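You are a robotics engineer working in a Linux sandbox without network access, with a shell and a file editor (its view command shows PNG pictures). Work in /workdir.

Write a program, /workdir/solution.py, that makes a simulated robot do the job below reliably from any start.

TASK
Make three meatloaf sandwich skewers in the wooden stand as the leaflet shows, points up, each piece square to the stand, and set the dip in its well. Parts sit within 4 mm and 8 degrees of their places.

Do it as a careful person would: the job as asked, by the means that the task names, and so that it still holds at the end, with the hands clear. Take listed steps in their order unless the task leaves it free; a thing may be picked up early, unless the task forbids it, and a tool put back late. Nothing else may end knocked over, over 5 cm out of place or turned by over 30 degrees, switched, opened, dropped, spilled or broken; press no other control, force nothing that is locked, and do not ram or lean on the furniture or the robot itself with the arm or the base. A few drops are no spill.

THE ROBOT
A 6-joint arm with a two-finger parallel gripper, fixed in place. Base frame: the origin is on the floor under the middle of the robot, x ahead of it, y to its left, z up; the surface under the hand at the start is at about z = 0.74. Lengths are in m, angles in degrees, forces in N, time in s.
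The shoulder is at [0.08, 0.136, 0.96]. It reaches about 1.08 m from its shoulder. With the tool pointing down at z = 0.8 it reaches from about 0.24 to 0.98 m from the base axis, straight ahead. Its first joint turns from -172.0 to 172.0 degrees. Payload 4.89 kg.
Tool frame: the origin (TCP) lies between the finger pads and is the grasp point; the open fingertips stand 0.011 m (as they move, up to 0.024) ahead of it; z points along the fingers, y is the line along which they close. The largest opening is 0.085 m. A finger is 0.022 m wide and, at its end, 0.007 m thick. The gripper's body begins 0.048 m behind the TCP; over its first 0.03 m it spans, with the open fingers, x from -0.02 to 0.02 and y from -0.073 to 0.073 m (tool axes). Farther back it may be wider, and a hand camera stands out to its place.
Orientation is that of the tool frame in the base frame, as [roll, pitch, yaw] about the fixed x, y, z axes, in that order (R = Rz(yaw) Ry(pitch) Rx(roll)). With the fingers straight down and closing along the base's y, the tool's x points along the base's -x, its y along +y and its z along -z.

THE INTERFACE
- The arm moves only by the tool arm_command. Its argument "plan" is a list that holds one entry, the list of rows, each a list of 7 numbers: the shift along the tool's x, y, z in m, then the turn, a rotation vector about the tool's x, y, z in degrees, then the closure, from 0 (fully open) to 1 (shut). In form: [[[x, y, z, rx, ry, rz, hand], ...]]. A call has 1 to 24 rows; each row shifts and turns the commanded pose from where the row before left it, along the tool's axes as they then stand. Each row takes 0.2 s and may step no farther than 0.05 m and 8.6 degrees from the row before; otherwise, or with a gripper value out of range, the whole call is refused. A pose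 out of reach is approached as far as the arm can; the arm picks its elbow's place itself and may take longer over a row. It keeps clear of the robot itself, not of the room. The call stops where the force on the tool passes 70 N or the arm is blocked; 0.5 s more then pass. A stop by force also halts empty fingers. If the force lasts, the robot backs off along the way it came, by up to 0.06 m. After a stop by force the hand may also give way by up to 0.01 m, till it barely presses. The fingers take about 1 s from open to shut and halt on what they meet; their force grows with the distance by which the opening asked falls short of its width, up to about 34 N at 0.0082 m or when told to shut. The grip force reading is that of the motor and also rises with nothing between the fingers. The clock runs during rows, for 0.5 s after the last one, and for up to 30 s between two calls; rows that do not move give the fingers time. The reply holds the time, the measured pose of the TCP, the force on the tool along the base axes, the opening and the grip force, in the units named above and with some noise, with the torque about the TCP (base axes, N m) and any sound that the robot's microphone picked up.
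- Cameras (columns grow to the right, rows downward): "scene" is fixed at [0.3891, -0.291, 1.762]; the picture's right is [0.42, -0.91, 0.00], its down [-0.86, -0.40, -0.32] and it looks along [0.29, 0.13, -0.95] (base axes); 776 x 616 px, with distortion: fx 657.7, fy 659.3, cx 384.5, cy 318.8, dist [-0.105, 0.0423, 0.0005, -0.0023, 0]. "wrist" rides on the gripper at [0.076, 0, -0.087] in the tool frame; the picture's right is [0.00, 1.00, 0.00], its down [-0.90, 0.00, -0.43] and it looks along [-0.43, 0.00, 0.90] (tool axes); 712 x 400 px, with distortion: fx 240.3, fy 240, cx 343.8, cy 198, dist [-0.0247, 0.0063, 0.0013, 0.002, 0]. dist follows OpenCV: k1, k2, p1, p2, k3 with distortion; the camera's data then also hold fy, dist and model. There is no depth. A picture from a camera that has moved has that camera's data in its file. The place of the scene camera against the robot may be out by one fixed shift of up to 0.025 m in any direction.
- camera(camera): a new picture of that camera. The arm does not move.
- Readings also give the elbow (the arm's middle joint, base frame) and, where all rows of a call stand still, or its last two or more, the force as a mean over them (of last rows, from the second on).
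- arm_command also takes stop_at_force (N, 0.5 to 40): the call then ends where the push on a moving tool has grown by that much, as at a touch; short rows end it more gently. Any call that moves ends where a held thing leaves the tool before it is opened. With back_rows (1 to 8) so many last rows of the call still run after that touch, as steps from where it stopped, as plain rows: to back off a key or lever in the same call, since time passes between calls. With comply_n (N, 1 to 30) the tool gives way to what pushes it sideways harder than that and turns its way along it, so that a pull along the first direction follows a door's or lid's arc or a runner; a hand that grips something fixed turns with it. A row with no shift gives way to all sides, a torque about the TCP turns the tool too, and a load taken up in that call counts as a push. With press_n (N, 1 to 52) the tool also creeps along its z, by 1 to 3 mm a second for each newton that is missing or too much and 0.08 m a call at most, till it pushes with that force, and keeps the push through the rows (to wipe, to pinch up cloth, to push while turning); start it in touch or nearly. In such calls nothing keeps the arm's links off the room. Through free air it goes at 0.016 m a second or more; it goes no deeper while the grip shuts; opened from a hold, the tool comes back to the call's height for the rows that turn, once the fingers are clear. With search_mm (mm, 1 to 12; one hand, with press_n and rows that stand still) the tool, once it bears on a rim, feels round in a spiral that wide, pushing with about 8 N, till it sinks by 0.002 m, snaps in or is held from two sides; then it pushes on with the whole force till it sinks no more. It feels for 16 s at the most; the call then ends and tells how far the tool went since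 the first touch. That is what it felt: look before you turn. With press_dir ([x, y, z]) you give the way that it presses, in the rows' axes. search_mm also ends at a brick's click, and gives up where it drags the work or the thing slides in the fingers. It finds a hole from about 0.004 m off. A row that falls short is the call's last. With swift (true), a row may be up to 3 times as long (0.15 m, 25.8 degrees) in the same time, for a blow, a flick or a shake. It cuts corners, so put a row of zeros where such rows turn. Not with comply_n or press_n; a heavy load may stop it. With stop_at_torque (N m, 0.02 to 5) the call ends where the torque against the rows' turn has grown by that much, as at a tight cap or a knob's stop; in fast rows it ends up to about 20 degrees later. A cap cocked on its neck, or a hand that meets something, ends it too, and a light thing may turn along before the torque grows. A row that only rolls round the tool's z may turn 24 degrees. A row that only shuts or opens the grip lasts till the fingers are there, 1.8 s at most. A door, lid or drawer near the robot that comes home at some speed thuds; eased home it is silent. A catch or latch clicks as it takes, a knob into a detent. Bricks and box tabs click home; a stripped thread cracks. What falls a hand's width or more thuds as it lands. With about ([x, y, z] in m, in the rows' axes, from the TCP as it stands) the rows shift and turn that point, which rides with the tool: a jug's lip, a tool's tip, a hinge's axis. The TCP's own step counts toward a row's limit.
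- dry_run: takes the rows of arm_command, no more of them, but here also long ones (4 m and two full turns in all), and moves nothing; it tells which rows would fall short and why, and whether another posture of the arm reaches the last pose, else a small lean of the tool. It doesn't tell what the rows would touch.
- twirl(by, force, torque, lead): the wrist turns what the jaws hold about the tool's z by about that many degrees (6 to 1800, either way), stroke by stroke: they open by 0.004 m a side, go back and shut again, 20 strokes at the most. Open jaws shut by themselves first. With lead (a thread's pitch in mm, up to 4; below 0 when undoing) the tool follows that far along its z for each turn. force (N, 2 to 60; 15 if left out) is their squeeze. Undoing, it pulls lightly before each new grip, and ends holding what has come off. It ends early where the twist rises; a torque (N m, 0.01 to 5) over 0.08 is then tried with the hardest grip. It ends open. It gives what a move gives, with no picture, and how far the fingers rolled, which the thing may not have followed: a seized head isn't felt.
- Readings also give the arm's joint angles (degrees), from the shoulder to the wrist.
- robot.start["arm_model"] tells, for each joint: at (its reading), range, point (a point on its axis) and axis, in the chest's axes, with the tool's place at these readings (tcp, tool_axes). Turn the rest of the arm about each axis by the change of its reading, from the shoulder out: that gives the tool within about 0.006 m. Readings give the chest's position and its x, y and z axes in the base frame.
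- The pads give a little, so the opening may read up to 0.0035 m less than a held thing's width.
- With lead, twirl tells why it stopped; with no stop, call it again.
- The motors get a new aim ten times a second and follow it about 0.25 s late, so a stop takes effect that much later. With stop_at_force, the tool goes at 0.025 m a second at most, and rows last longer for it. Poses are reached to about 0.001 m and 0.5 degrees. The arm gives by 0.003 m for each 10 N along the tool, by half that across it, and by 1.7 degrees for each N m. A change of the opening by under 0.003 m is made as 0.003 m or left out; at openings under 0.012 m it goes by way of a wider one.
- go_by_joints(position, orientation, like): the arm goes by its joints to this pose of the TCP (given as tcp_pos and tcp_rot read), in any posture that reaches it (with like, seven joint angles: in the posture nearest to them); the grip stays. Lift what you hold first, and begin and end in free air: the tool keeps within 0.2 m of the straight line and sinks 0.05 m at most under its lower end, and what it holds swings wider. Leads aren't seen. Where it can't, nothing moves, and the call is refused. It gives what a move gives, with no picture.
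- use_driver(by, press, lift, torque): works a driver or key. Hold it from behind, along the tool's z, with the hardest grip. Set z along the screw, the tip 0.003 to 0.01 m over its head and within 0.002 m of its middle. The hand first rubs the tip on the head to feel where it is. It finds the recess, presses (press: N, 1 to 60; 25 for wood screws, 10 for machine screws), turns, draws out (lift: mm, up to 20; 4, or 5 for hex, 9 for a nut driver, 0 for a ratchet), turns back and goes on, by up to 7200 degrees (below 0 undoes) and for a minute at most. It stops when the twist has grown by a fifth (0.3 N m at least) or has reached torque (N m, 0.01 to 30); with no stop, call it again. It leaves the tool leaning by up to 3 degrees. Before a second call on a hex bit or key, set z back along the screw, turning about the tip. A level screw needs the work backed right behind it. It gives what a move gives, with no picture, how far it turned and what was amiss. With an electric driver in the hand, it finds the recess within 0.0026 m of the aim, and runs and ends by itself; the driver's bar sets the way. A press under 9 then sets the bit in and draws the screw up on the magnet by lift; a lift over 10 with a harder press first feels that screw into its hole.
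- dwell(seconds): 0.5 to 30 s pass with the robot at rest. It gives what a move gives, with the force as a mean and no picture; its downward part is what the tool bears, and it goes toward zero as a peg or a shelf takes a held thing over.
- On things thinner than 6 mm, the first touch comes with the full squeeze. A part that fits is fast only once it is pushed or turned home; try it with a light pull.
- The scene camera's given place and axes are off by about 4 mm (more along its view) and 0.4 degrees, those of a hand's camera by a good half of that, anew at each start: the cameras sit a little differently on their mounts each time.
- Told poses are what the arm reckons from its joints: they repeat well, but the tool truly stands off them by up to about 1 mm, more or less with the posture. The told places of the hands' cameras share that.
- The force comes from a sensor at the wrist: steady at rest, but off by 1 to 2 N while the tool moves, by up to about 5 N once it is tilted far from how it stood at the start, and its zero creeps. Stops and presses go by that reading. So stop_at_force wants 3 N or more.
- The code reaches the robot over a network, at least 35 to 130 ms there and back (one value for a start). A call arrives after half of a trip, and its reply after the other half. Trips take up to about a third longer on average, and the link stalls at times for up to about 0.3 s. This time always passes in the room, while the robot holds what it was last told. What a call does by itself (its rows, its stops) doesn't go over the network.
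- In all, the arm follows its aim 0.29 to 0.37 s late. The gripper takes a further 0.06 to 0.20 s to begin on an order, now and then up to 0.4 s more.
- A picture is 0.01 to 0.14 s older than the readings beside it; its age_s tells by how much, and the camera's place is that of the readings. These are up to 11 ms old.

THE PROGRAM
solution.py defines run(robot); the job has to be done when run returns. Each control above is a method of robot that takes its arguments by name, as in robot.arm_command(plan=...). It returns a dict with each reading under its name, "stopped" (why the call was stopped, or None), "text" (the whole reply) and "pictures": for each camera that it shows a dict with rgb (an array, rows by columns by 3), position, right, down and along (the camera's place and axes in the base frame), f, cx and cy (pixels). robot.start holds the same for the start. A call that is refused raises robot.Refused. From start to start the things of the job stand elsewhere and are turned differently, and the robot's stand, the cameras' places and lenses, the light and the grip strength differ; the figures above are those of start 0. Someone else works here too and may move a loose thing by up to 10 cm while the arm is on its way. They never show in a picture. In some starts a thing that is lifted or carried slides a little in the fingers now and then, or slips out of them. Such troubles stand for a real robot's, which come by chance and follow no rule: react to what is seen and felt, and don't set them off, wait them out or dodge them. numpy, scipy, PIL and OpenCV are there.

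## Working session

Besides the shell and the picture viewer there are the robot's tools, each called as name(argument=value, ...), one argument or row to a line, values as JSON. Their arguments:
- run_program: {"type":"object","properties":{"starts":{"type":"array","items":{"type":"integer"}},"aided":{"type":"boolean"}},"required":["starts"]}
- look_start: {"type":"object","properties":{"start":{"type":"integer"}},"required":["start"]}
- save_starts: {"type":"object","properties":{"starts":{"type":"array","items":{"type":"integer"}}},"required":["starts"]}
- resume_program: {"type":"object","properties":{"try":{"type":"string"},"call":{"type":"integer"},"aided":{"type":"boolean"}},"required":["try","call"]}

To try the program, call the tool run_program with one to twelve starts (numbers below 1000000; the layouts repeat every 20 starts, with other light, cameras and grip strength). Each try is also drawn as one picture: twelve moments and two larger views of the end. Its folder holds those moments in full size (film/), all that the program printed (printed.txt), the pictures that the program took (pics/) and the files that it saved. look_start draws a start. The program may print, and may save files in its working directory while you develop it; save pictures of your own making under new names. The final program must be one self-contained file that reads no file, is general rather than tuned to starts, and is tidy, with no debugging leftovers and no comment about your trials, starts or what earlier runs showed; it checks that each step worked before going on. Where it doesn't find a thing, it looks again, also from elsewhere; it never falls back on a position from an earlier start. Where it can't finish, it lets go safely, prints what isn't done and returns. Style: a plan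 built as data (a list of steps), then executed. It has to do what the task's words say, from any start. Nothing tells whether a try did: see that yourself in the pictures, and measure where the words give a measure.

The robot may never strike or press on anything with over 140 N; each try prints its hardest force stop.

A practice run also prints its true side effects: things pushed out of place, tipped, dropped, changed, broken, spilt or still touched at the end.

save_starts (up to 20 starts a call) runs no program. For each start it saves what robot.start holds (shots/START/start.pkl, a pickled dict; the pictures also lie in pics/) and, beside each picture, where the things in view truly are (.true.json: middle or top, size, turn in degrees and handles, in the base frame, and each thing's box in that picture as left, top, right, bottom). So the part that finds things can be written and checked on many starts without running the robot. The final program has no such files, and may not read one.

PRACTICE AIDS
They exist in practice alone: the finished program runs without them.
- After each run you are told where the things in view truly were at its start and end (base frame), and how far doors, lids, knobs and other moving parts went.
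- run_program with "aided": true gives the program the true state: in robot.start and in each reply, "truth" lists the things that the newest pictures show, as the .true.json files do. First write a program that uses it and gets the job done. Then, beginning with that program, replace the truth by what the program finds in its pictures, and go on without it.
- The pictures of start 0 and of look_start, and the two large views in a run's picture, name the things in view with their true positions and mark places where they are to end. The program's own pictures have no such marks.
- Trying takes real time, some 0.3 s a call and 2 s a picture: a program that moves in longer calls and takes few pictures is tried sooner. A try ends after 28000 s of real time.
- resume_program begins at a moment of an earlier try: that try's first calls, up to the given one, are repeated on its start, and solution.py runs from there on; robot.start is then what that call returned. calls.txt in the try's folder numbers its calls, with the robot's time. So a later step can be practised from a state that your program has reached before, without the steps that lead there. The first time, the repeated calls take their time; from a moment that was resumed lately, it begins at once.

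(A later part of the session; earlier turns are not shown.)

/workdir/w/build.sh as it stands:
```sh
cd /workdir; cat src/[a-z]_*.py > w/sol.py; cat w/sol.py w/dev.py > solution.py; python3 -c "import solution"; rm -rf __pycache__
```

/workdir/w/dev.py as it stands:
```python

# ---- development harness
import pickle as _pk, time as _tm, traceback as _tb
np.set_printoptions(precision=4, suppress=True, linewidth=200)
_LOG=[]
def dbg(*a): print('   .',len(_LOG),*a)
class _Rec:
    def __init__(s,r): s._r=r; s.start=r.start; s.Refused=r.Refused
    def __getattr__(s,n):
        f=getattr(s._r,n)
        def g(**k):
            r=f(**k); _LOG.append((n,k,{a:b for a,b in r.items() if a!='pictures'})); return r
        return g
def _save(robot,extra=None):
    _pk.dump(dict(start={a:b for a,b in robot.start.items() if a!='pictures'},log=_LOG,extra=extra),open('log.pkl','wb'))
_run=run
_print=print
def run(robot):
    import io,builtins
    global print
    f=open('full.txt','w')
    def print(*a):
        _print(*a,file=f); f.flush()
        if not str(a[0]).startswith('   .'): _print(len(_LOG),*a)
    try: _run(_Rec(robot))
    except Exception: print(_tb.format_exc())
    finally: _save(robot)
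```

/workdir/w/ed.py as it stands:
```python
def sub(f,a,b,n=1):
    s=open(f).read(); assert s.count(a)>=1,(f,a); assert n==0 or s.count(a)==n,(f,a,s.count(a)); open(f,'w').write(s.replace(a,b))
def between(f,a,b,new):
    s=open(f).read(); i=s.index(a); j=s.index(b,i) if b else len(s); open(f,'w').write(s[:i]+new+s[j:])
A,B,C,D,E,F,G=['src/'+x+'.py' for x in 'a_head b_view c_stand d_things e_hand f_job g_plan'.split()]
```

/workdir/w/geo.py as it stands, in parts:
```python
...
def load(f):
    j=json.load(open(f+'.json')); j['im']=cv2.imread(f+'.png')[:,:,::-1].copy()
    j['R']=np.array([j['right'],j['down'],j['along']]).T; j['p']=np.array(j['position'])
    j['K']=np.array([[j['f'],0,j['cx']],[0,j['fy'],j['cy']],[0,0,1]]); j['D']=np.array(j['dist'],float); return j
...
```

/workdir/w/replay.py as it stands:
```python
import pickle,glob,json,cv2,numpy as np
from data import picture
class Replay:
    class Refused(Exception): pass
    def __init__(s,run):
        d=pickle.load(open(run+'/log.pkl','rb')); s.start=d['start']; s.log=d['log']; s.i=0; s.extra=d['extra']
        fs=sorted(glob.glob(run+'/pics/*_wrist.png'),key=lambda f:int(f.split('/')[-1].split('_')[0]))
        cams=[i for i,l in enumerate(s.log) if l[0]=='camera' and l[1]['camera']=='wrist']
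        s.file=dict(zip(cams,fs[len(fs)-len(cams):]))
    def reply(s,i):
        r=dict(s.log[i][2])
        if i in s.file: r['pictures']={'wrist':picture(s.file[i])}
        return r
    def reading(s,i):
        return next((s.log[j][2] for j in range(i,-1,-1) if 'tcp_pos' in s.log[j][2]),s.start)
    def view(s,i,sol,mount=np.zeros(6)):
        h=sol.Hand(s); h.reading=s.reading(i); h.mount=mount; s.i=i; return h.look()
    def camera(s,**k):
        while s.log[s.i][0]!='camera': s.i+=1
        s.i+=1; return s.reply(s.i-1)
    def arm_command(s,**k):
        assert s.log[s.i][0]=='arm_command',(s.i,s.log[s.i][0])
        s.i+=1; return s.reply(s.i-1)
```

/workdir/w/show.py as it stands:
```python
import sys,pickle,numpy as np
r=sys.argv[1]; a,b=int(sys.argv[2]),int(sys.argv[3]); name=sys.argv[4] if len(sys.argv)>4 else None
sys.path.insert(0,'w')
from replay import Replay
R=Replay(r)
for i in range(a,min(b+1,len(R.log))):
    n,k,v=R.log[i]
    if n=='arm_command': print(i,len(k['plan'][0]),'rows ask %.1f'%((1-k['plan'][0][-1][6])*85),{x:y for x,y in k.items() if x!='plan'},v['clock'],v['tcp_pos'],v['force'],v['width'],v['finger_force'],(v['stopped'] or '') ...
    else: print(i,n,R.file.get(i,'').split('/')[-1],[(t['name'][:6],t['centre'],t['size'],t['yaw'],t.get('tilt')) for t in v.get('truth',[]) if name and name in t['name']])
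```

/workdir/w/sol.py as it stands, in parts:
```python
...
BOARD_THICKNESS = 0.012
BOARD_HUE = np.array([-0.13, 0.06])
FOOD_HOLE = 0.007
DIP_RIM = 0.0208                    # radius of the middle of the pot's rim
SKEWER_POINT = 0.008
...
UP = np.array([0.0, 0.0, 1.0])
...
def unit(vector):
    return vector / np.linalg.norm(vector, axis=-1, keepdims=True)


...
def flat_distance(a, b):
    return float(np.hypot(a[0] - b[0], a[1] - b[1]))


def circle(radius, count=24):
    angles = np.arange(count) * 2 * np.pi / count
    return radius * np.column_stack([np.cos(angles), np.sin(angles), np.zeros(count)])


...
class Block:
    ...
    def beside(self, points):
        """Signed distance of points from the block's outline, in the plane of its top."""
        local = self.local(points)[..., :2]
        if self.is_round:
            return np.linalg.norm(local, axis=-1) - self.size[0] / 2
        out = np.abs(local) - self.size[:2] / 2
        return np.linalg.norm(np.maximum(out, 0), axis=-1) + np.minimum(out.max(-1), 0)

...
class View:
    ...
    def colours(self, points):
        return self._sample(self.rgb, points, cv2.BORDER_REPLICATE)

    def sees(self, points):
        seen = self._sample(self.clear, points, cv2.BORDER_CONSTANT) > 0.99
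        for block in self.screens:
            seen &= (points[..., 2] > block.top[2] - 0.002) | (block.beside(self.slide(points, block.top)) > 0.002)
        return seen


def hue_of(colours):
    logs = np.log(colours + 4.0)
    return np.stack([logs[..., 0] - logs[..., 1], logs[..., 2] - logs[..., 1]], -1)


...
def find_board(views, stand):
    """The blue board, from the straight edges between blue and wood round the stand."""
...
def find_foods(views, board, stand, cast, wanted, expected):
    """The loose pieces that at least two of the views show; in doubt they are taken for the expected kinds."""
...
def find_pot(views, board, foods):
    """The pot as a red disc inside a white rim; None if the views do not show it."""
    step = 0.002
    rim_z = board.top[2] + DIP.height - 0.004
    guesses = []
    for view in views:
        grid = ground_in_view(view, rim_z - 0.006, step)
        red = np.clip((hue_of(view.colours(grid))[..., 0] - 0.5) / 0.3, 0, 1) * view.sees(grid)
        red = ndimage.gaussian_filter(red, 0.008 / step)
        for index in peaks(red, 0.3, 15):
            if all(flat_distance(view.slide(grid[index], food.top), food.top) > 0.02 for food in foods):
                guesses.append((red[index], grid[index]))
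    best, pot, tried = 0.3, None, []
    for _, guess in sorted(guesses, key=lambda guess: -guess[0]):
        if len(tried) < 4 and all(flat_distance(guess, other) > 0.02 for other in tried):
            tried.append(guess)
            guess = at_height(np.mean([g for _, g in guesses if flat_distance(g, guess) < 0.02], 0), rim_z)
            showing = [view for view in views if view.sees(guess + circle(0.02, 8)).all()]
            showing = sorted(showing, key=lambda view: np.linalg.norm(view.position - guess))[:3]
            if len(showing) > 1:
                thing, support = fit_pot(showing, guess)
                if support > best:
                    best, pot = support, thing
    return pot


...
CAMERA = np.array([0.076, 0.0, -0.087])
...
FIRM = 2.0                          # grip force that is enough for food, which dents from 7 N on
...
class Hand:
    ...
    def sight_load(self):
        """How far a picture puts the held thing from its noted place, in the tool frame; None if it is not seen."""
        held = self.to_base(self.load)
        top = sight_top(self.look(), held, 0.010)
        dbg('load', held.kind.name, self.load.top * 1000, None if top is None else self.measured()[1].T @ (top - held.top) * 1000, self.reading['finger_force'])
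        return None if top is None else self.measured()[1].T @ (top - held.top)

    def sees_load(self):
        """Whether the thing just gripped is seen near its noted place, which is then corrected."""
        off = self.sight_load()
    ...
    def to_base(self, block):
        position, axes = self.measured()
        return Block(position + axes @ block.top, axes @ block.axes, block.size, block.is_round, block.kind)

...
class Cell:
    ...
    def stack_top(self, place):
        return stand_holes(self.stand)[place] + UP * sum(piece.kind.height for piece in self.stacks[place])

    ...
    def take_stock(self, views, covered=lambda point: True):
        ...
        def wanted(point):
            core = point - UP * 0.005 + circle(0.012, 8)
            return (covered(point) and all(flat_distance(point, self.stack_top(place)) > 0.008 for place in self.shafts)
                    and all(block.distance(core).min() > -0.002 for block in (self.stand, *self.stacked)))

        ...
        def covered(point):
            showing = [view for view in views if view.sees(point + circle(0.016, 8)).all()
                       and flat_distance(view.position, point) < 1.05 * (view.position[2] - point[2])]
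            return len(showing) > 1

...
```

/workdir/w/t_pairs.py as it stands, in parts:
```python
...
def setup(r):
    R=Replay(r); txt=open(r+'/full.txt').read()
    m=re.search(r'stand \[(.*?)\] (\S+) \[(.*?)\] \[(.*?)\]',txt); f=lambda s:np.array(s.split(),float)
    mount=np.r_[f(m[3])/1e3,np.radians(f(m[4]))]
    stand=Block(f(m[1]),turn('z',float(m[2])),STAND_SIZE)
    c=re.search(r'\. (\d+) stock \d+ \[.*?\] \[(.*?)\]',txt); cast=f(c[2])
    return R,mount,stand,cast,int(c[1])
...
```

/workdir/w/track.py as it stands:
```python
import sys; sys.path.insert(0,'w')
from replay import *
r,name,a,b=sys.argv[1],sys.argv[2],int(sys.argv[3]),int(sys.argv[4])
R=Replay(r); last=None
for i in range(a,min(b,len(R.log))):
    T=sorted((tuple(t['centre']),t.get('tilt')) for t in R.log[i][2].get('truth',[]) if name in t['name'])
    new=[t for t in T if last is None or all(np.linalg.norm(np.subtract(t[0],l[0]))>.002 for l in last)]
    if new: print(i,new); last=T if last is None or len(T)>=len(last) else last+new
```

View /workdir/w/a.png

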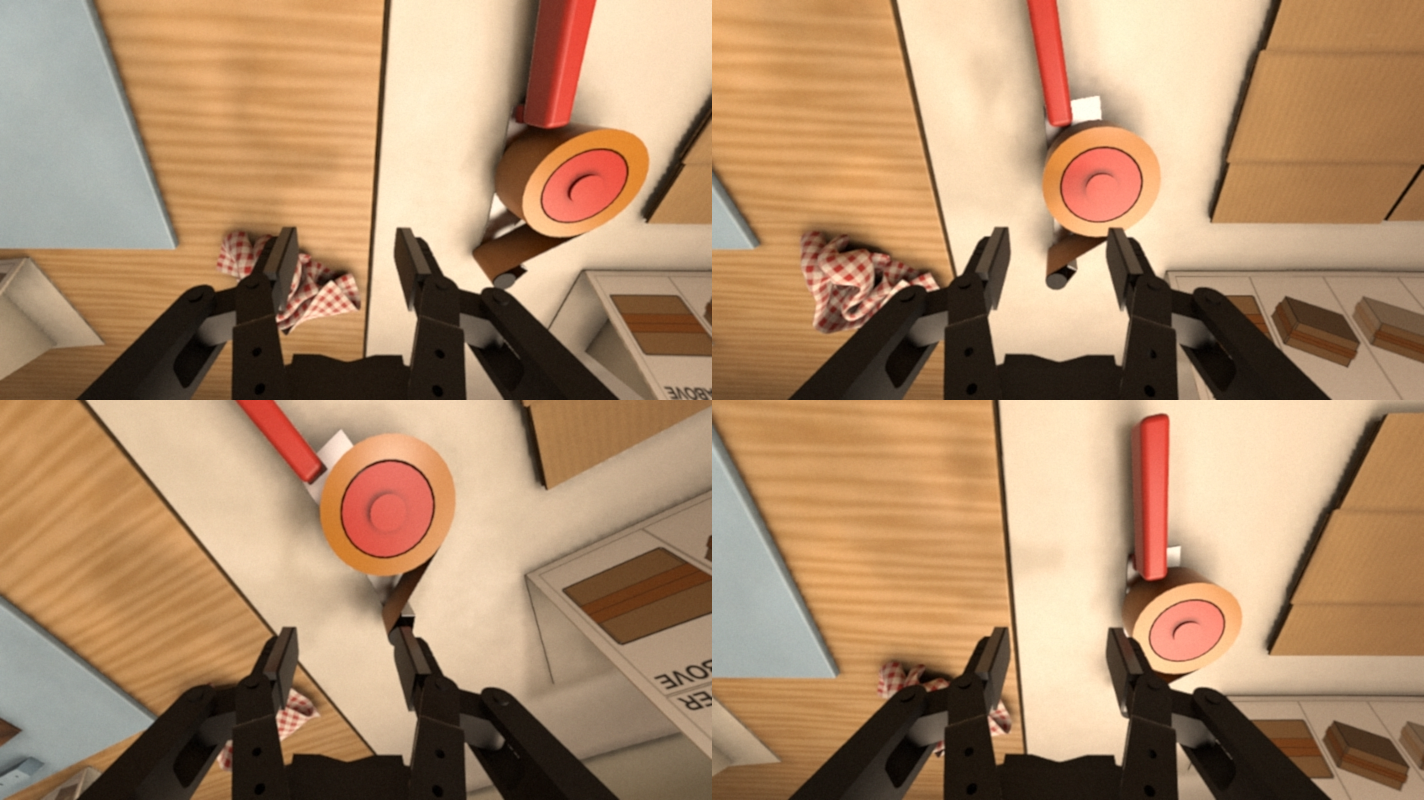

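```bash
cd /workdir && cat > w/t_survey.py <<'EOF'
import sys,time; sys.path.insert(0,'w')
from t_pairs import *
def work(r):
    R,mount,stand,cast,n0=setup(r); cams=sorted(R.file); txt=open(r+'/full.txt').read()
    ends=[n0]+[int(m[1]) for m in re.finditer(r'\. (\d+) look_everywhere',txt)]
    out=[]; board=None
    for n in ends:
        idx=[]
        for i in reversed([i for i in cams if i<n]):
            if abs(R.reading(i)['tcp_pos'][2]-1.056)>.004: break
            idx.insert(0,i)
        V=[R.view(i,sol,mount) for i in idx]
        board=board or find_board(V,stand)
        T=list({tuple(t['centre']):t for i in idx for t in R.log[i][2].get('truth',[])}.values())
        fits=[]; fp=sol.fit_pot
        def spy(v,g): x=fp(v,g); fits.append(x); return x
        F=find_foods(V,board,stand,cast,lambda p:True,[])
        sol.fit_pot=spy; pot=sol.find_pot(V,board,F); sol.fit_pot=fp
        D=[t for t in T if 'dip' in t['name']]
        true=lambda p:any(flat_distance(p.middle,t['centre'])<.008 for t in D)
        falses=[(f.kind.name,*np.round(f.top,3).tolist(),'beside %.2f'%board.beside(f.top),round(float(f.merit),2)) for f in F if not any(flat_distance(f.middle,t['centre'])<.008 and f.kind.name in t['name'] for t in T)]
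        out.append((r[5:],n,len(idx),'OK' if pot and true(pot) else 'BAD',[round(float(s),2) for p,s in fits if true(p)][:1],[(round(float(s),2),round(float(board.beside(p.top)),2)) for p,s in fits if not true(p) and s>.25],falses,
                    round(max(float(board.beside(np.array(t['centre']))) for t in T if t['name'].split()[-1] in('square','slice','pot')),2)))
    return out
if __name__=='__main__':
    rs=[r for g in sys.argv[1:] for r in sorted(glob.glob(g)) if os.path.exists(r+'/full.txt') and 'stock' in open(r+'/full.txt').read()]
    O=[o for out in Pool(2).imap(work,rs) for o in out]
    for o in O:
        if o[3]=='BAD' or o[5] or o[6]: print(*o)
    print(len(O),'true supports',np.sort([o[4][0] for o in O if o[4]])[[0,1,2,3,4,-1]],'max beside',max(o[7] for o in O))
EOF
time python3 w/t_survey.py 'runs/018*' 'runs/019*' 'runs/02[2-4]*'
```

```text
018_start42 38 8 OK [0.74] [(0.25, 0.44)] [] 0.1
018_start42 233 8 OK [0.74] [(0.25, 0.44), (0.32, 0.37)] [] 0.1
018_start42 452 8 OK [0.74] [(0.26, 0.44)] [] 0.04
018_start44 38 8 OK [0.74] [(0.33, 0.37)] [] 0.01
018_start48 38 8 OK [0.71] [(0.3, 0.42)] [] 0.1
018_start48 641 8 OK [0.71] [(0.28, 0.44)] [] -0.05
018_start49 38 8 OK [0.67] [(0.32, 0.37), (0.28, 0.44)] [] 0.08
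018_start52 38 8 OK [0.69] [(0.3, 0.44), (0.33, 0.38)] [] 0.07
018_start52 379 8 OK [0.7] [(0.29, 0.44), (0.34, 0.38)] [] 0.07
018_start58 38 8 OK [0.7] [(0.28, 0.44), (0.31, 0.37)] [] 0.07
019_start47 38 8 OK [0.73] [(0.27, 0.44), (0.32, 0.38)] [] 0.05
019_start47 541 8 OK [0.73] [(0.27, 0.44), (0.32, 0.37)] [] -0.03
019_start50 38 8 OK [0.64] [(0.26, 0.44)] [] 0.08
019_start50 407 8 BAD [] [(0.32, 0.37)] [] 0.08
019_start51 38 8 OK [0.66] [(0.28, 0.44), (0.33, 0.38)] [] 0.04
019_start53 38 8 OK [0.68] [(0.26, 0.44), (0.33, 0.37)] [] 0.09
019_start53 231 8 OK [0.68] [(0.33, 0.38)] [] 0.09
019_start54 38 8 OK [0.63] [(0.28, 0.44)] [] 0.04
019_start54 231 8 OK [0.63] [(0.27, 0.44)] [] 0.04
019_start54 288 8 OK [0.64] [(0.33, 0.38)] [] 0.04
019_start54 558 8 OK [0.64] [(0.28, 0.44)] [] 0.01
019_start54 621 8 OK [0.63] [(0.28, 0.44)] [] 0.01
019_start56 38 8 BAD [] [(0.32, 0.37), (0.31, 0.44)] [] 0.03
019_start56 668 8 OK [0.68] [(0.32, 0.4), (0.29, 0.44)] [('toast', 0.687, -0.035, 0.766, 'beside -0.11', 0.53), ('toast', 0.688, -0.123, 0.766, 'beside -0.11', 0.53), ('toast', 0.688, -0.078, 0.766, 'beside -0.11', 0.53), ('toast', 0.654, -0.075, 0.779, 'beside -0.15', 0.47), ('toast', 0.655, -0.035, 0.766, 'beside -0.14', 0.47), ('toast', 0.652, -0.122, 0.767, 'beside -0.15', 0.61)] -0.04
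019_start57 38 8 OK [0.7] [(0.27, 0.44), (0.33, 0.38)] [] 0.04
019_start57 229 8 OK [0.71] [(0.26, 0.44), (0.34, 0.38)] [] 0.04
019_start57 378 8 OK [0.72] [(0.26, 0.44)] [] 0.01
019_start59 38 8 OK [0.73] [(0.28, 0.44), (0.33, 0.38)] [] 0.04
019_start59 209 8 OK [0.74] [(0.27, 0.44), (0.33, 0.37)] [] 0.04
022_start51 38 8 OK [0.66] [(0.27, 0.44), (0.33, 0.38)] [] 0.04
022_start51 535 8 OK [0.65] [(0.28, 0.44), (0.32, 0.38)] [] 0.02
022_start60 38 8 OK [0.69] [(0.26, 0.44)] [] 0.04
022_start61 38 8 OK [0.62] [(0.32, 0.38)] [] 0.05
022_start61 59 18 BAD [] [(0.27, 0.38), (0.28, 0.38)] [] 0.05
022_start61 79 27 BAD [] [(0.27, 0.37)] [] 0.05
022_start61 393 8 OK [0.63] [(0.32, 0.38)] [] 0.05
022_start61 414 18 OK [0.6] [(0.27, 0.38), (0.27, 0.38)] [] 0.05
023_start51 38 8 OK [0.66] [(0.27, 0.44), (0.33, 0.38)] [] 0.04
024_start62 38 8 OK [0.77] [(0.28, 0.44)] [] 0.1
024_start62 272 8 OK [0.77] [(0.28, 0.44)] [] 0.1
024_start62 491 8 OK [0.77] [(0.27, 0.44), (0.32, 0.4)] [] 0.04
024_start63 38 8 BAD [] [(0.31, 0.38)] [] 0.06
024_start63 59 18 BAD [] [(0.29, 0.38), (0.28, 0.38)] [('meatloaf', 0.846, 0.335, 0.794, 'beside 0.17', 0.51), ('meatloaf', 0.803, 0.271, 0.767, 'beside 0.10', 0.48)] 0.06
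024_start63 79 27 BAD [] [(0.26, 0.38), (0.26, 0.37)] [('toast', 0.846, 0.335, 0.794, 'beside 0.17', 0.38), ('meatloaf', 0.739, 0.324, 0.763, 'beside 0.13', 0.48), ('meatloaf', 0.803, 0.271, 0.767, 'beside 0.10', 0.48)] 0.06
024_start63 691 8 BAD [] [(0.32, 0.38)] [('toast', 0.637, -0.087, 0.767, 'beside -0.11', 0.48), ('toast', 0.637, -0.042, 0.767, 'beside -0.11', 0.43), ('toast', 0.602, -0.04, 0.757, 'beside -0.14', 0.39), ('meatloaf', 0.846, 0.335, 0.794, 'beside 0.17', 0.5), ('toast', 0.608, -0.07, 0.791, 'beside -0.14', 0.5)] 0.01
024_start63 780 8 BAD [] [(0.32, 0.38)] [('toast', 0.636, -0.087, 0.767, 'beside -0.11', 0.48), ('toast', 0.637, -0.042, 0.767, 'beside -0.11', 0.46), ('toast', 0.626, -0.151, 0.792, 'beside -0.12', 0.56), ('toast', 0.605, -0.096, 0.753, 'beside -0.14', 0.47), ('toast', 0.606, -0.172, 0.769, 'beside -0.14', 0.43)] -0.02
024_start63 830 8 OK [0.61] [(0.33, 0.38)] [('toast', 0.627, -0.071, 0.792, 'beside -0.12', 0.56), ('toast', 0.607, -0.166, 0.807, 'beside -0.14', 0.49), ('meatloaf', 0.846, 0.335, 0.794, 'beside 0.17', 0.51), ('toast', 0.605, -0.096, 0.754, 'beside -0.14', 0.5), ('toast', 0.606, -0.172, 0.769, 'beside -0.14', 0.45)] -0.02
024_start64 38 8 OK [0.68] [(0.31, 0.38), (0.26, 0.44)] [] 0.01
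024_start65 38 8 OK [0.7] [(0.29, 0.44), (0.39, 0.43)] [] 0.07
024_start65 350 8 OK [0.69] [(0.28, 0.44), (0.33, 0.38), (0.4, 0.43)] [] 0.07
024_start66 38 8 BAD [] [(0.26, 0.44)] [] 0.05
024_start66 59 18 BAD [] [(0.27, 0.37), (0.3, 0.38)] [] 0.05
024_start66 79 27 BAD [] [(0.26, 0.46), (0.27, 0.38)] [] 0.05
024_start66 777 8 OK [0.7] [(0.26, 0.44), (0.32, 0.38)] [('toast', 0.687, -0.22, 0.768, 'beside -0.11', 0.44), ('meatloaf', 0.641, -0.208, 0.8, 'beside -0.15', 0.45)] -0.07
024_start67 38 8 OK [0.69] [(0.32, 0.37), (0.26, 0.44)] [] 0.05
024_start67 351 8 OK [0.69] [(0.32, 0.37), (0.27, 0.42)] [] 0.05
024_start67 393 8 OK [0.68] [(0.32, 0.38), (0.27, 0.44)] [] 0.05
024_start68 38 8 BAD [] [] [] 0.1
024_start68 59 18 BAD [] [(0.29, 0.38), (0.28, 0.38)] [('meatloaf', 0.74, 0.275, 0.761, 'beside 0.13', 0.52)] 0.1
024_start68 79 27 BAD [] [(0.27, 0.38)] [] 0.1
024_start68 780 8 BAD [] [(0.31, 0.37)] [('toast', 0.605, -0.177, 0.766, 'beside -0.15', 0.41), ('toast', 0.603, -0.237, 0.75, 'beside -0.15', 0.41), ('toast', 0.637, -0.223, 0.767, 'beside -0.11', 0.46), ('toast', 0.638, -0.136, 0.768, 'beside -0.11', 0.49), ('toast', 0.606, -0.135, 0.767, 'beside -0.14', 0.43)] -0.14
024_start68 830 8 OK [0.66] [(0.32, 0.38)] [('toast', 0.637, -0.222, 0.767, 'beside -0.11', 0.47), ('toast', 0.637, -0.135, 0.769, 'beside -0.11', 0.51), ('toast', 0.606, -0.135, 0.768, 'beside -0.14', 0.45), ('toast', 0.605, -0.222, 0.767, 'beside -0.15', 0.4)] -0.14
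024_start69 38 8 BAD [] [(0.29, 0.44)] [] 0.08
024_start69 59 18 BAD [] [(0.28, 0.46), (0.29, 0.37)] [] 0.08
024_start69 79 27 BAD [] [(0.27, 0.46), (0.26, 0.37)] [] 0.08
024_start70 38 8 OK [0.6] [(0.31, 0.37)] [] 0.07
024_start71 38 8 OK [0.7] [(0.33, 0.38), (0.28, 0.44)] [] 0.04
024_start71 478 8 OK [0.7] [(0.33, 0.38), (0.29, 0.42)] [] 0.02
024_start72 38 8 OK [0.69] [(0.27, 0.44), (0.33, 0.38)] [] 0.06
024_start73 38 8 OK [0.67] [(0.31, 0.38), (0.25, 0.44), (0.37, 0.43)] [] 0.09
024_start73 273 8 OK [0.67] [(0.31, 0.38), (0.37, 0.43)] [] 0.09
72 true supports [0.6  0.6  0.6  0.61 0.62 0.77] max beside 0.1
real	6m28.534s
user	12m15.275s
sys	0m18.633s
```

```bash
cd /workdir && python3 - <<'EOF'
import sys; sys.path.insert(0,'w')
from ed import *
sub(A,"BOARD_HUE = np.array([-0.13, 0.06])\n","BOARD_HUE = np.array([-0.13, 0.06])\nBOARD_MARGIN = 0.22                 # what lies farther from the board is not part of the job\n")
sub(D,"""        red = np.clip((hue_of(view.colours(grid))[..., 0] - 0.5) / 0.3, 0, 1) * view.sees(grid)
        red = ndimage.gaussian_filter(red, 0.008 / step)
""","""        red = np.clip((hue_of(view.colours(grid))[..., 0] - 0.5) / 0.3, 0, 1) * view.sees(grid)
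        red = ndimage.gaussian_filter(red, 0.008 / step) * (board.beside(grid) < BOARD_MARGIN)
""")
sub(D,"best, pot, tried = 0.3, None, []","best, pot, tried = 0.42, None, []")
sub(D,"if len(tried) < 4 and all(","if len(tried) < 10 and best < 0.55 and all(")
sub(F,"""            core = point - UP * 0.005 + circle(0.012, 8)
            return (covered(point) and all(flat_distance(point, self.stack_top(place)) > 0.008 for place in self.shafts)
""","""            core = point - UP * 0.005 + circle(0.018, 12)
            return (covered(point) and self.board.beside(point) < BOARD_MARGIN
                    and all(flat_distance(point, self.stack_top(place)) > 0.008 for place in self.shafts)
""")
EOF
sh w/build.sh; time python3 w/t_survey.py 'runs/019_start5[06]' 'runs/022_start61' 'runs/024_start6[3689]' | cut -c1-200; echo; sed -n '/STEP thread cheese/,/STEP thread cucumber/p' runs/024_start71/full.txt | grep -v -E "fit_stand|shaft" | cut -c1-160; python3 w/track.py runs/024_start71 cheese 0 900
```

```text
019_start56 668 8 OK [0.68] [] [('toast', 0.687, -0.035, 0.766, 'beside -0.11', 0.53), ('toast', 0.688, -0.123, 0.766, 'beside -0.11', 0.53), ('toast', 0.688, -0.078, 0.766, 'beside -0.11', 0.53), ('t
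024_start63 59 18 OK [0.57] [] [('meatloaf', 0.846, 0.335, 0.794, 'beside 0.17', 0.51), ('meatloaf', 0.803, 0.271, 0.767, 'beside 0.10', 0.48)] 0.06
024_start63 79 27 OK [0.57] [] [('toast', 0.846, 0.335, 0.794, 'beside 0.17', 0.38), ('meatloaf', 0.739, 0.324, 0.763, 'beside 0.13', 0.48), ('meatloaf', 0.803, 0.271, 0.767, 'beside 0.10', 0.48)] 0.0
024_start63 691 8 OK [0.6] [] [('toast', 0.637, -0.087, 0.767, 'beside -0.11', 0.48), ('toast', 0.637, -0.042, 0.767, 'beside -0.11', 0.43), ('toast', 0.602, -0.04, 0.757, 'beside -0.14', 0.39), ('mea
024_start63 780 8 OK [0.62] [] [('toast', 0.636, -0.087, 0.767, 'beside -0.11', 0.48), ('toast', 0.637, -0.042, 0.767, 'beside -0.11', 0.46), ('toast', 0.626, -0.151, 0.792, 'beside -0.12', 0.56), ('t
024_start63 830 8 OK [0.61] [] [('toast', 0.627, -0.071, 0.792, 'beside -0.12', 0.56), ('toast', 0.607, -0.166, 0.807, 'beside -0.14', 0.49), ('meatloaf', 0.846, 0.335, 0.794, 'beside 0.17', 0.51), ('
024_start66 777 8 OK [0.7] [] [('toast', 0.687, -0.22, 0.768, 'beside -0.11', 0.44), ('meatloaf', 0.641, -0.208, 0.8, 'beside -0.15', 0.45)] -0.07
024_start68 59 18 OK [0.58] [] [('meatloaf', 0.74, 0.275, 0.761, 'beside 0.13', 0.52)] 0.1
024_start68 780 8 OK [0.66] [] [('toast', 0.605, -0.177, 0.766, 'beside -0.15', 0.41), ('toast', 0.603, -0.237, 0.75, 'beside -0.15', 0.41), ('toast', 0.637, -0.223, 0.767, 'beside -0.11', 0.46), ('to
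024_start68 830 8 OK [0.66] [] [('toast', 0.637, -0.222, 0.767, 'beside -0.11', 0.47), ('toast', 0.637, -0.135, 0.769, 'beside -0.11', 0.51), ('toast', 0.606, -0.135, 0.768, 'beside -0.14', 0.45), ('t
27 true supports [0.57 0.57 0.58 0.58 0.59 0.7 ] max beside 0.1

   . 522 STEP thread cheese on skewer 2 as layer 3 687.4
   . 532 take cheese [ 0.827  -0.6284  0.7557] yaw 20.0 tilt 15.4 heading -70.0 lean 44.0 open 59.0 merit 1.3
   . 537 lies_as_known (array([ 0.4063,  0.75  , -0.    ]), array([0.663]))
   . 541 grip cheese 44.9 0.0464 5.5 [0.0, -0.4, 1.3]
   . 542 load cheese [ 6.3054 -0.     16.2916] None 5.5
thread cheese on skewer 2 as layer 3: the cheese is not between the fingers
   . 544 STEP thread cheese on skewer 2 as layer 3 720.2
   . 555 take cheese [ 0.8273 -0.6284  0.7554] yaw 20.1 tilt 14.9 heading -69.9 lean 44.0 open 59.0 merit 1.3
   . 560 lies_as_known (array([ 0.1875, -0.5   ,  0.    ]), array([0.6797]))
   . 564 grip cheese 44.9 0.0468 3.2 [-0.2, 0.4, 1.1]
   . 565 load cheese [ 6.4177 -0.     16.2086] [-0.4043 -0.25    0.3911] 3.2
   . 567 load cheese [ 6.0134 -0.25   16.5997] None 3.7
thread cheese on skewer 2 as layer 3: the cheese has shifted in the fingers
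   . 567 lay_as cheese [ 0.774  -0.5548  0.756 ] -119.99999999999999 0.0
   . 574 STEP thread cheese on skewer 2 as layer 3 769.2
   . 585 take cheese [ 0.7741 -0.5548  0.7611] yaw 59.5 tilt 0.0 heading -30.5 lean 0.0 open 59.0 merit 5.9
   . 589 lies_as_known (array([0.0625, 0.0625, 0.    ]), array([0.6849]))
   . 593 grip cheese 44.9 0.0464 6.1 [0.2, 0.2, 0.0]
   . 594 load cheese [ 0.3568 -0.     12.834 ] [ 0.0312  0.25   -0.    ] 6.1
   . 596 load cheese [ 0.388  0.25  12.834] [ 0.4062 -0.0937  0.    ] 6.1
   . 601 load cheese [ 0.7943  0.1563 12.834 ] [ 3.4375 -0.3125  0.    ] 5.9
   . 605 load cheese [ 0.7943 -0.1637 17.6158] [ 0.125  -0.3438  0.    ] 5.8
   . 607 release [-0.7118 -0.1809  0.2656] [0.3, -0.6, 1.8]
   . 614 fit_stacked cheese [-0.525  -0.6375 -0.3375] -0.09375 0.76 [210.9189 154.668   45.9844] 0.04
   . 614 STEP thread cucumber on skewer 3 as layer 3 831.3
0 [((0.827, -0.628, 0.752), 13)]
565 [((0.828, -0.636, 0.782), 13)]
567 [((0.828, -0.636, 0.808), 13)]
568 [((0.775, -0.555, 0.81), 2)]
569 [((0.775, -0.555, 0.789), 2)]
570 [((0.774, -0.555, 0.771), 2)]
571 [((0.775, -0.555, 0.758), 2)]
594 [((0.774, -0.555, 0.79), 0)]
596 [((0.774, -0.555, 0.795), 0)]
597 [((0.74, -0.379, 0.795), 0)]
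598 [((0.739, -0.379, 0.875), 0)]
599 [((0.708, -0.215, 0.876), 0)]
601 [((0.708, -0.215, 0.868), 0)]
602 [((0.708, -0.215, 0.859), 0)]
603 [((0.708, -0.215, 0.857), 0)]
605 [((0.71, -0.216, 0.814), 0)]
606 [((0.71, -0.216, 0.811), 0)]
real	2m40.322s
user	4m32.503s
sys	0m7.146s
```

```bash
cd /workdir && sed -n '/STEP thread meatloaf on skewer 1/,/STEP thread meatloaf on skewer 2/p' runs/024_start67/full.txt | grep -v -E "fit_stand|shaft" | cut -c1-170; python3 w/show.py runs/024_start67 329 335 | cut -c1-200;  python3 w/show.py runs/024_start67 371 377 | cut -c1-200
```

```text
   . 311 STEP thread meatloaf on skewer 1 as layer 2 374.2
   . 321 take meatloaf [ 0.8225 -0.3138  0.7672] yaw 76.2 tilt 0.0 heading -13.8 lean 0.0 open 57.0 merit 5.9
   . 325 lies_as_known (array([ 0.125 , -0.5625,  0.    ]), array([0.6057]))
   . 329 grip meatloaf 42.3 0.0444 3.6 [-0.7, 0.2, 0.6]
   . 330 load meatloaf [-0.3065  0.     10.9149] [-0.375  -0.1875 -0.0007] 3.6
   . 332 load meatloaf [-0.6815 -0.1875 10.9142] [ 0.1875 -0.1875  0.0003] 3.3
   . 333 stopped stopped in row 2: the held thing left the tool; the commande [-1.1, 0.4, -0.7] [ 0.8224 -0.3136  0.8221] 0.0423 0.0
   . 334 load meatloaf [-0.494  -0.375  10.9146] None 0.0
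thread meatloaf on skewer 1 as layer 2: the meatloaf slipped out of the fingers
   . 351 look_everywhere 10 []
   . 351 STEP thread meatloaf on skewer 1 as layer 2 422.2
   . 362 take meatloaf [ 0.8228 -0.3144  0.7671] yaw 76.5 tilt 0.0 heading -13.5 lean 0.0 open 57.0 merit 5.9
   . 366 lies_as_known (array([ 0.0313, -0.4375,  0.    ]), array([0.6228]))
   . 370 grip meatloaf 42.3 0.0444 3.6 [0.4, 0.9, -0.5]
   . 371 load meatloaf [-0.0172 -0.     10.7284] [-0.5312 -0.3125 -0.0009] 3.6
   . 373 load meatloaf [-0.5485 -0.3125 10.7274] [-0.0625  0.1875 -0.0001] 3.2
   . 375 stopped stopped in row 5: the held thing left the tool; the commande [-0.9, 0.0, -0.6] [ 0.778  -0.1609  0.8219] 0.0417 0.0
   . 376 load meatloaf [-0.611  -0.125  10.7273] None 0.0
thread meatloaf on skewer 1 as layer 2: the meatloaf slipped out of the fingers
   . 393 look_everywhere 10 []
   . 393 STEP thread meatloaf on skewer 1 as layer 2 485.2
   . 404 take meatloaf [ 0.5856 -0.099   0.7671] yaw 75.8 tilt 0.0 heading -14.3 lean 0.0 open 57.0 merit 5.9
   . 408 lies_as_known (array([ 0.125 , -0.3125,  0.    ]), array([0.7114]))
   . 412 grip meatloaf 42.3 0.0441 3.7 [0.1, 0.8, 0.1]
   . 413 load meatloaf [ 0.4604 -0.      9.469 ] [-0.5    -0.3125  0.    ] 3.7
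   . 415 load meatloaf [-0.0396 -0.3125  9.469 ] [-0.0625  0.1875  0.    ] 3.6
   . 420 load meatloaf [-0.1021 -0.125   9.469 ] [-1.1875 -0.0313  0.    ] 3.5
   . 424 load meatloaf [-1.2896 -0.1563  9.469 ] [ 0.2813 -0.0625 -0.    ] 4.0
   . 426 release [ 0.8407 -0.4633  0.3565] [-0.6, 0.4, -0.7]
   . 433 fit_stacked meatloaf [ 4.0875  0.5625 -0.15  ] 0.09375 0.62 [138.3564 101.4814  78.6978] 0.0
   . 433 STEP thread meatloaf on skewer 2 as layer 2 551.3
329 camera 369_wrist.png []
330 4 rows ask 42.3 {} 398.3 [0.8223, -0.3137, 0.8098] [-0.1, 0.2, -1.4] 0.0444 3.3  {}
331 camera 371_wrist.png []
332 2 rows ask 42.3 {} 399.8 [0.8224, -0.3136, 0.8221] [-1.1, 0.4, -0.7] 0.0423 0.0 stopped in row 2: the held thing left the tool; the commanded pose is  {}
333 camera 373_wrist.png []
334 7 rows ask 42.3 {} 402.0 [0.822, -0.3134, 1.0546] [0.0, 0.5, -0.7] 0.0423 0.0  {}
335 15 rows ask 42.3 {} 406.5 [0.6498, 0.2748, 1.0549] [0.1, 0.6, -0.3] 0.0423 0.0  {}
371 4 rows ask 42.3 {} 462.1 [0.8224, -0.3141, 0.8096] [0.0, 0.5, -2.0] 0.0444 3.2  {}
372 camera 414_wrist.png []
373 2 rows ask 42.3 {} 463.4 [0.8229, -0.3143, 0.8223] [-0.2, 0.6, -0.8] 0.0444 3.8  {}
374 6 rows ask 42.3 {} 465.1 [0.778, -0.1609, 0.8219] [-0.9, 0.0, -0.6] 0.0417 0.0 stopped in row 5: the held thing left the tool; the commanded pose is  {}
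375 camera 418_wrist.png []
376 7 rows ask 42.3 {} 467.4 [0.7777, -0.1609, 1.0558] [-0.8, 0.8, -1.5] 0.0417 0.1  {}
377 12 rows ask 42.3 {} 471.3 [0.6494, 0.2746, 1.0546] [-0.5, 0.0, -0.9] 0.0417 0.0  {}
```

```bash
cd /workdir && python3 - <<'EOF'
import sys; sys.path.insert(0,'w')
from t_pairs import *
ims=[]
for r,idx in (('runs/024_start71',(536,541,564,566)),('runs/023_start51',(509,514,516,537))):
    R=Replay(r); row=[]
    for i in idx:
        v=R.view(i,sol); im=cv2.imread(R.file[i]); im[v.clear<.5]=im[v.clear<.5]//2+[60,0,0]
        row.append(cv2.resize(im[110:300,250:440],None,fx=2,fy=2,interpolation=cv2.INTER_CUBIC))
    ims.append(np.hstack(row))
cv2.imwrite('w/a.png',np.vstack(ims))
EOF
```

```text
(no output)
```

View /workdir/w/a.png

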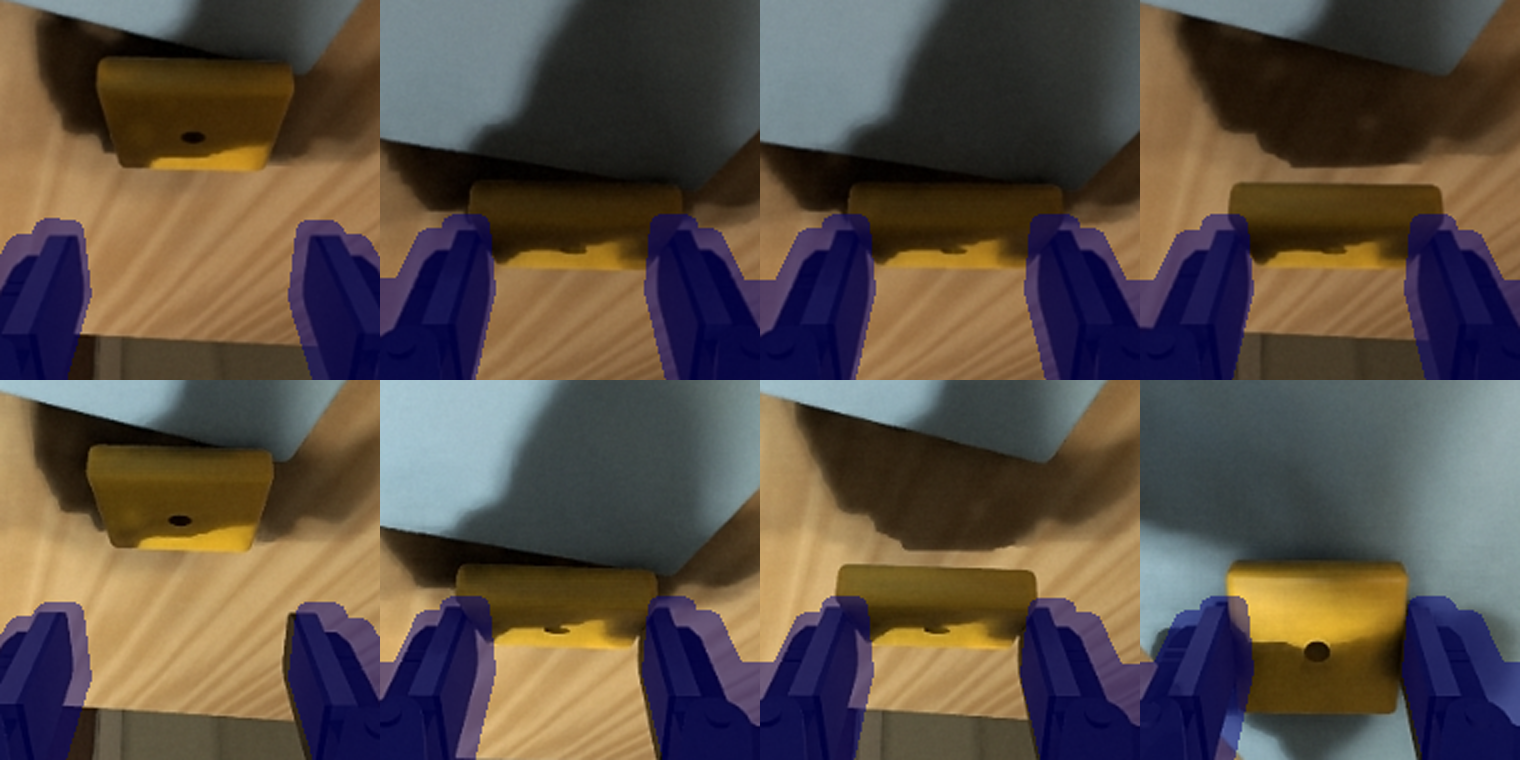

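```bash
cd /workdir && python3 - <<'EOF'
import sys; sys.path.insert(0,'w')
from ed import *
sub(E,"""        \"\"\"How far a picture puts the held thing from its noted place, in the tool frame; None if it is not seen.\"\"\"
        held = self.to_base(self.load)
""","""        \"\"\"How far a picture puts the held thing from its noted place, in the tool frame; None if it is not seen.

        One that is held edge-on to the camera can only be felt.
        \"\"\"
        if unit(CAMERA - self.load.top) @ self.load.axes[:, 2] < 0.35:
            return np.zeros(3) if self.reading["finger_force"] > FIRM / 3 else None
        held = self.to_base(self.load)
""")
EOF
sh w/build.sh
```

```text
(no output)
```

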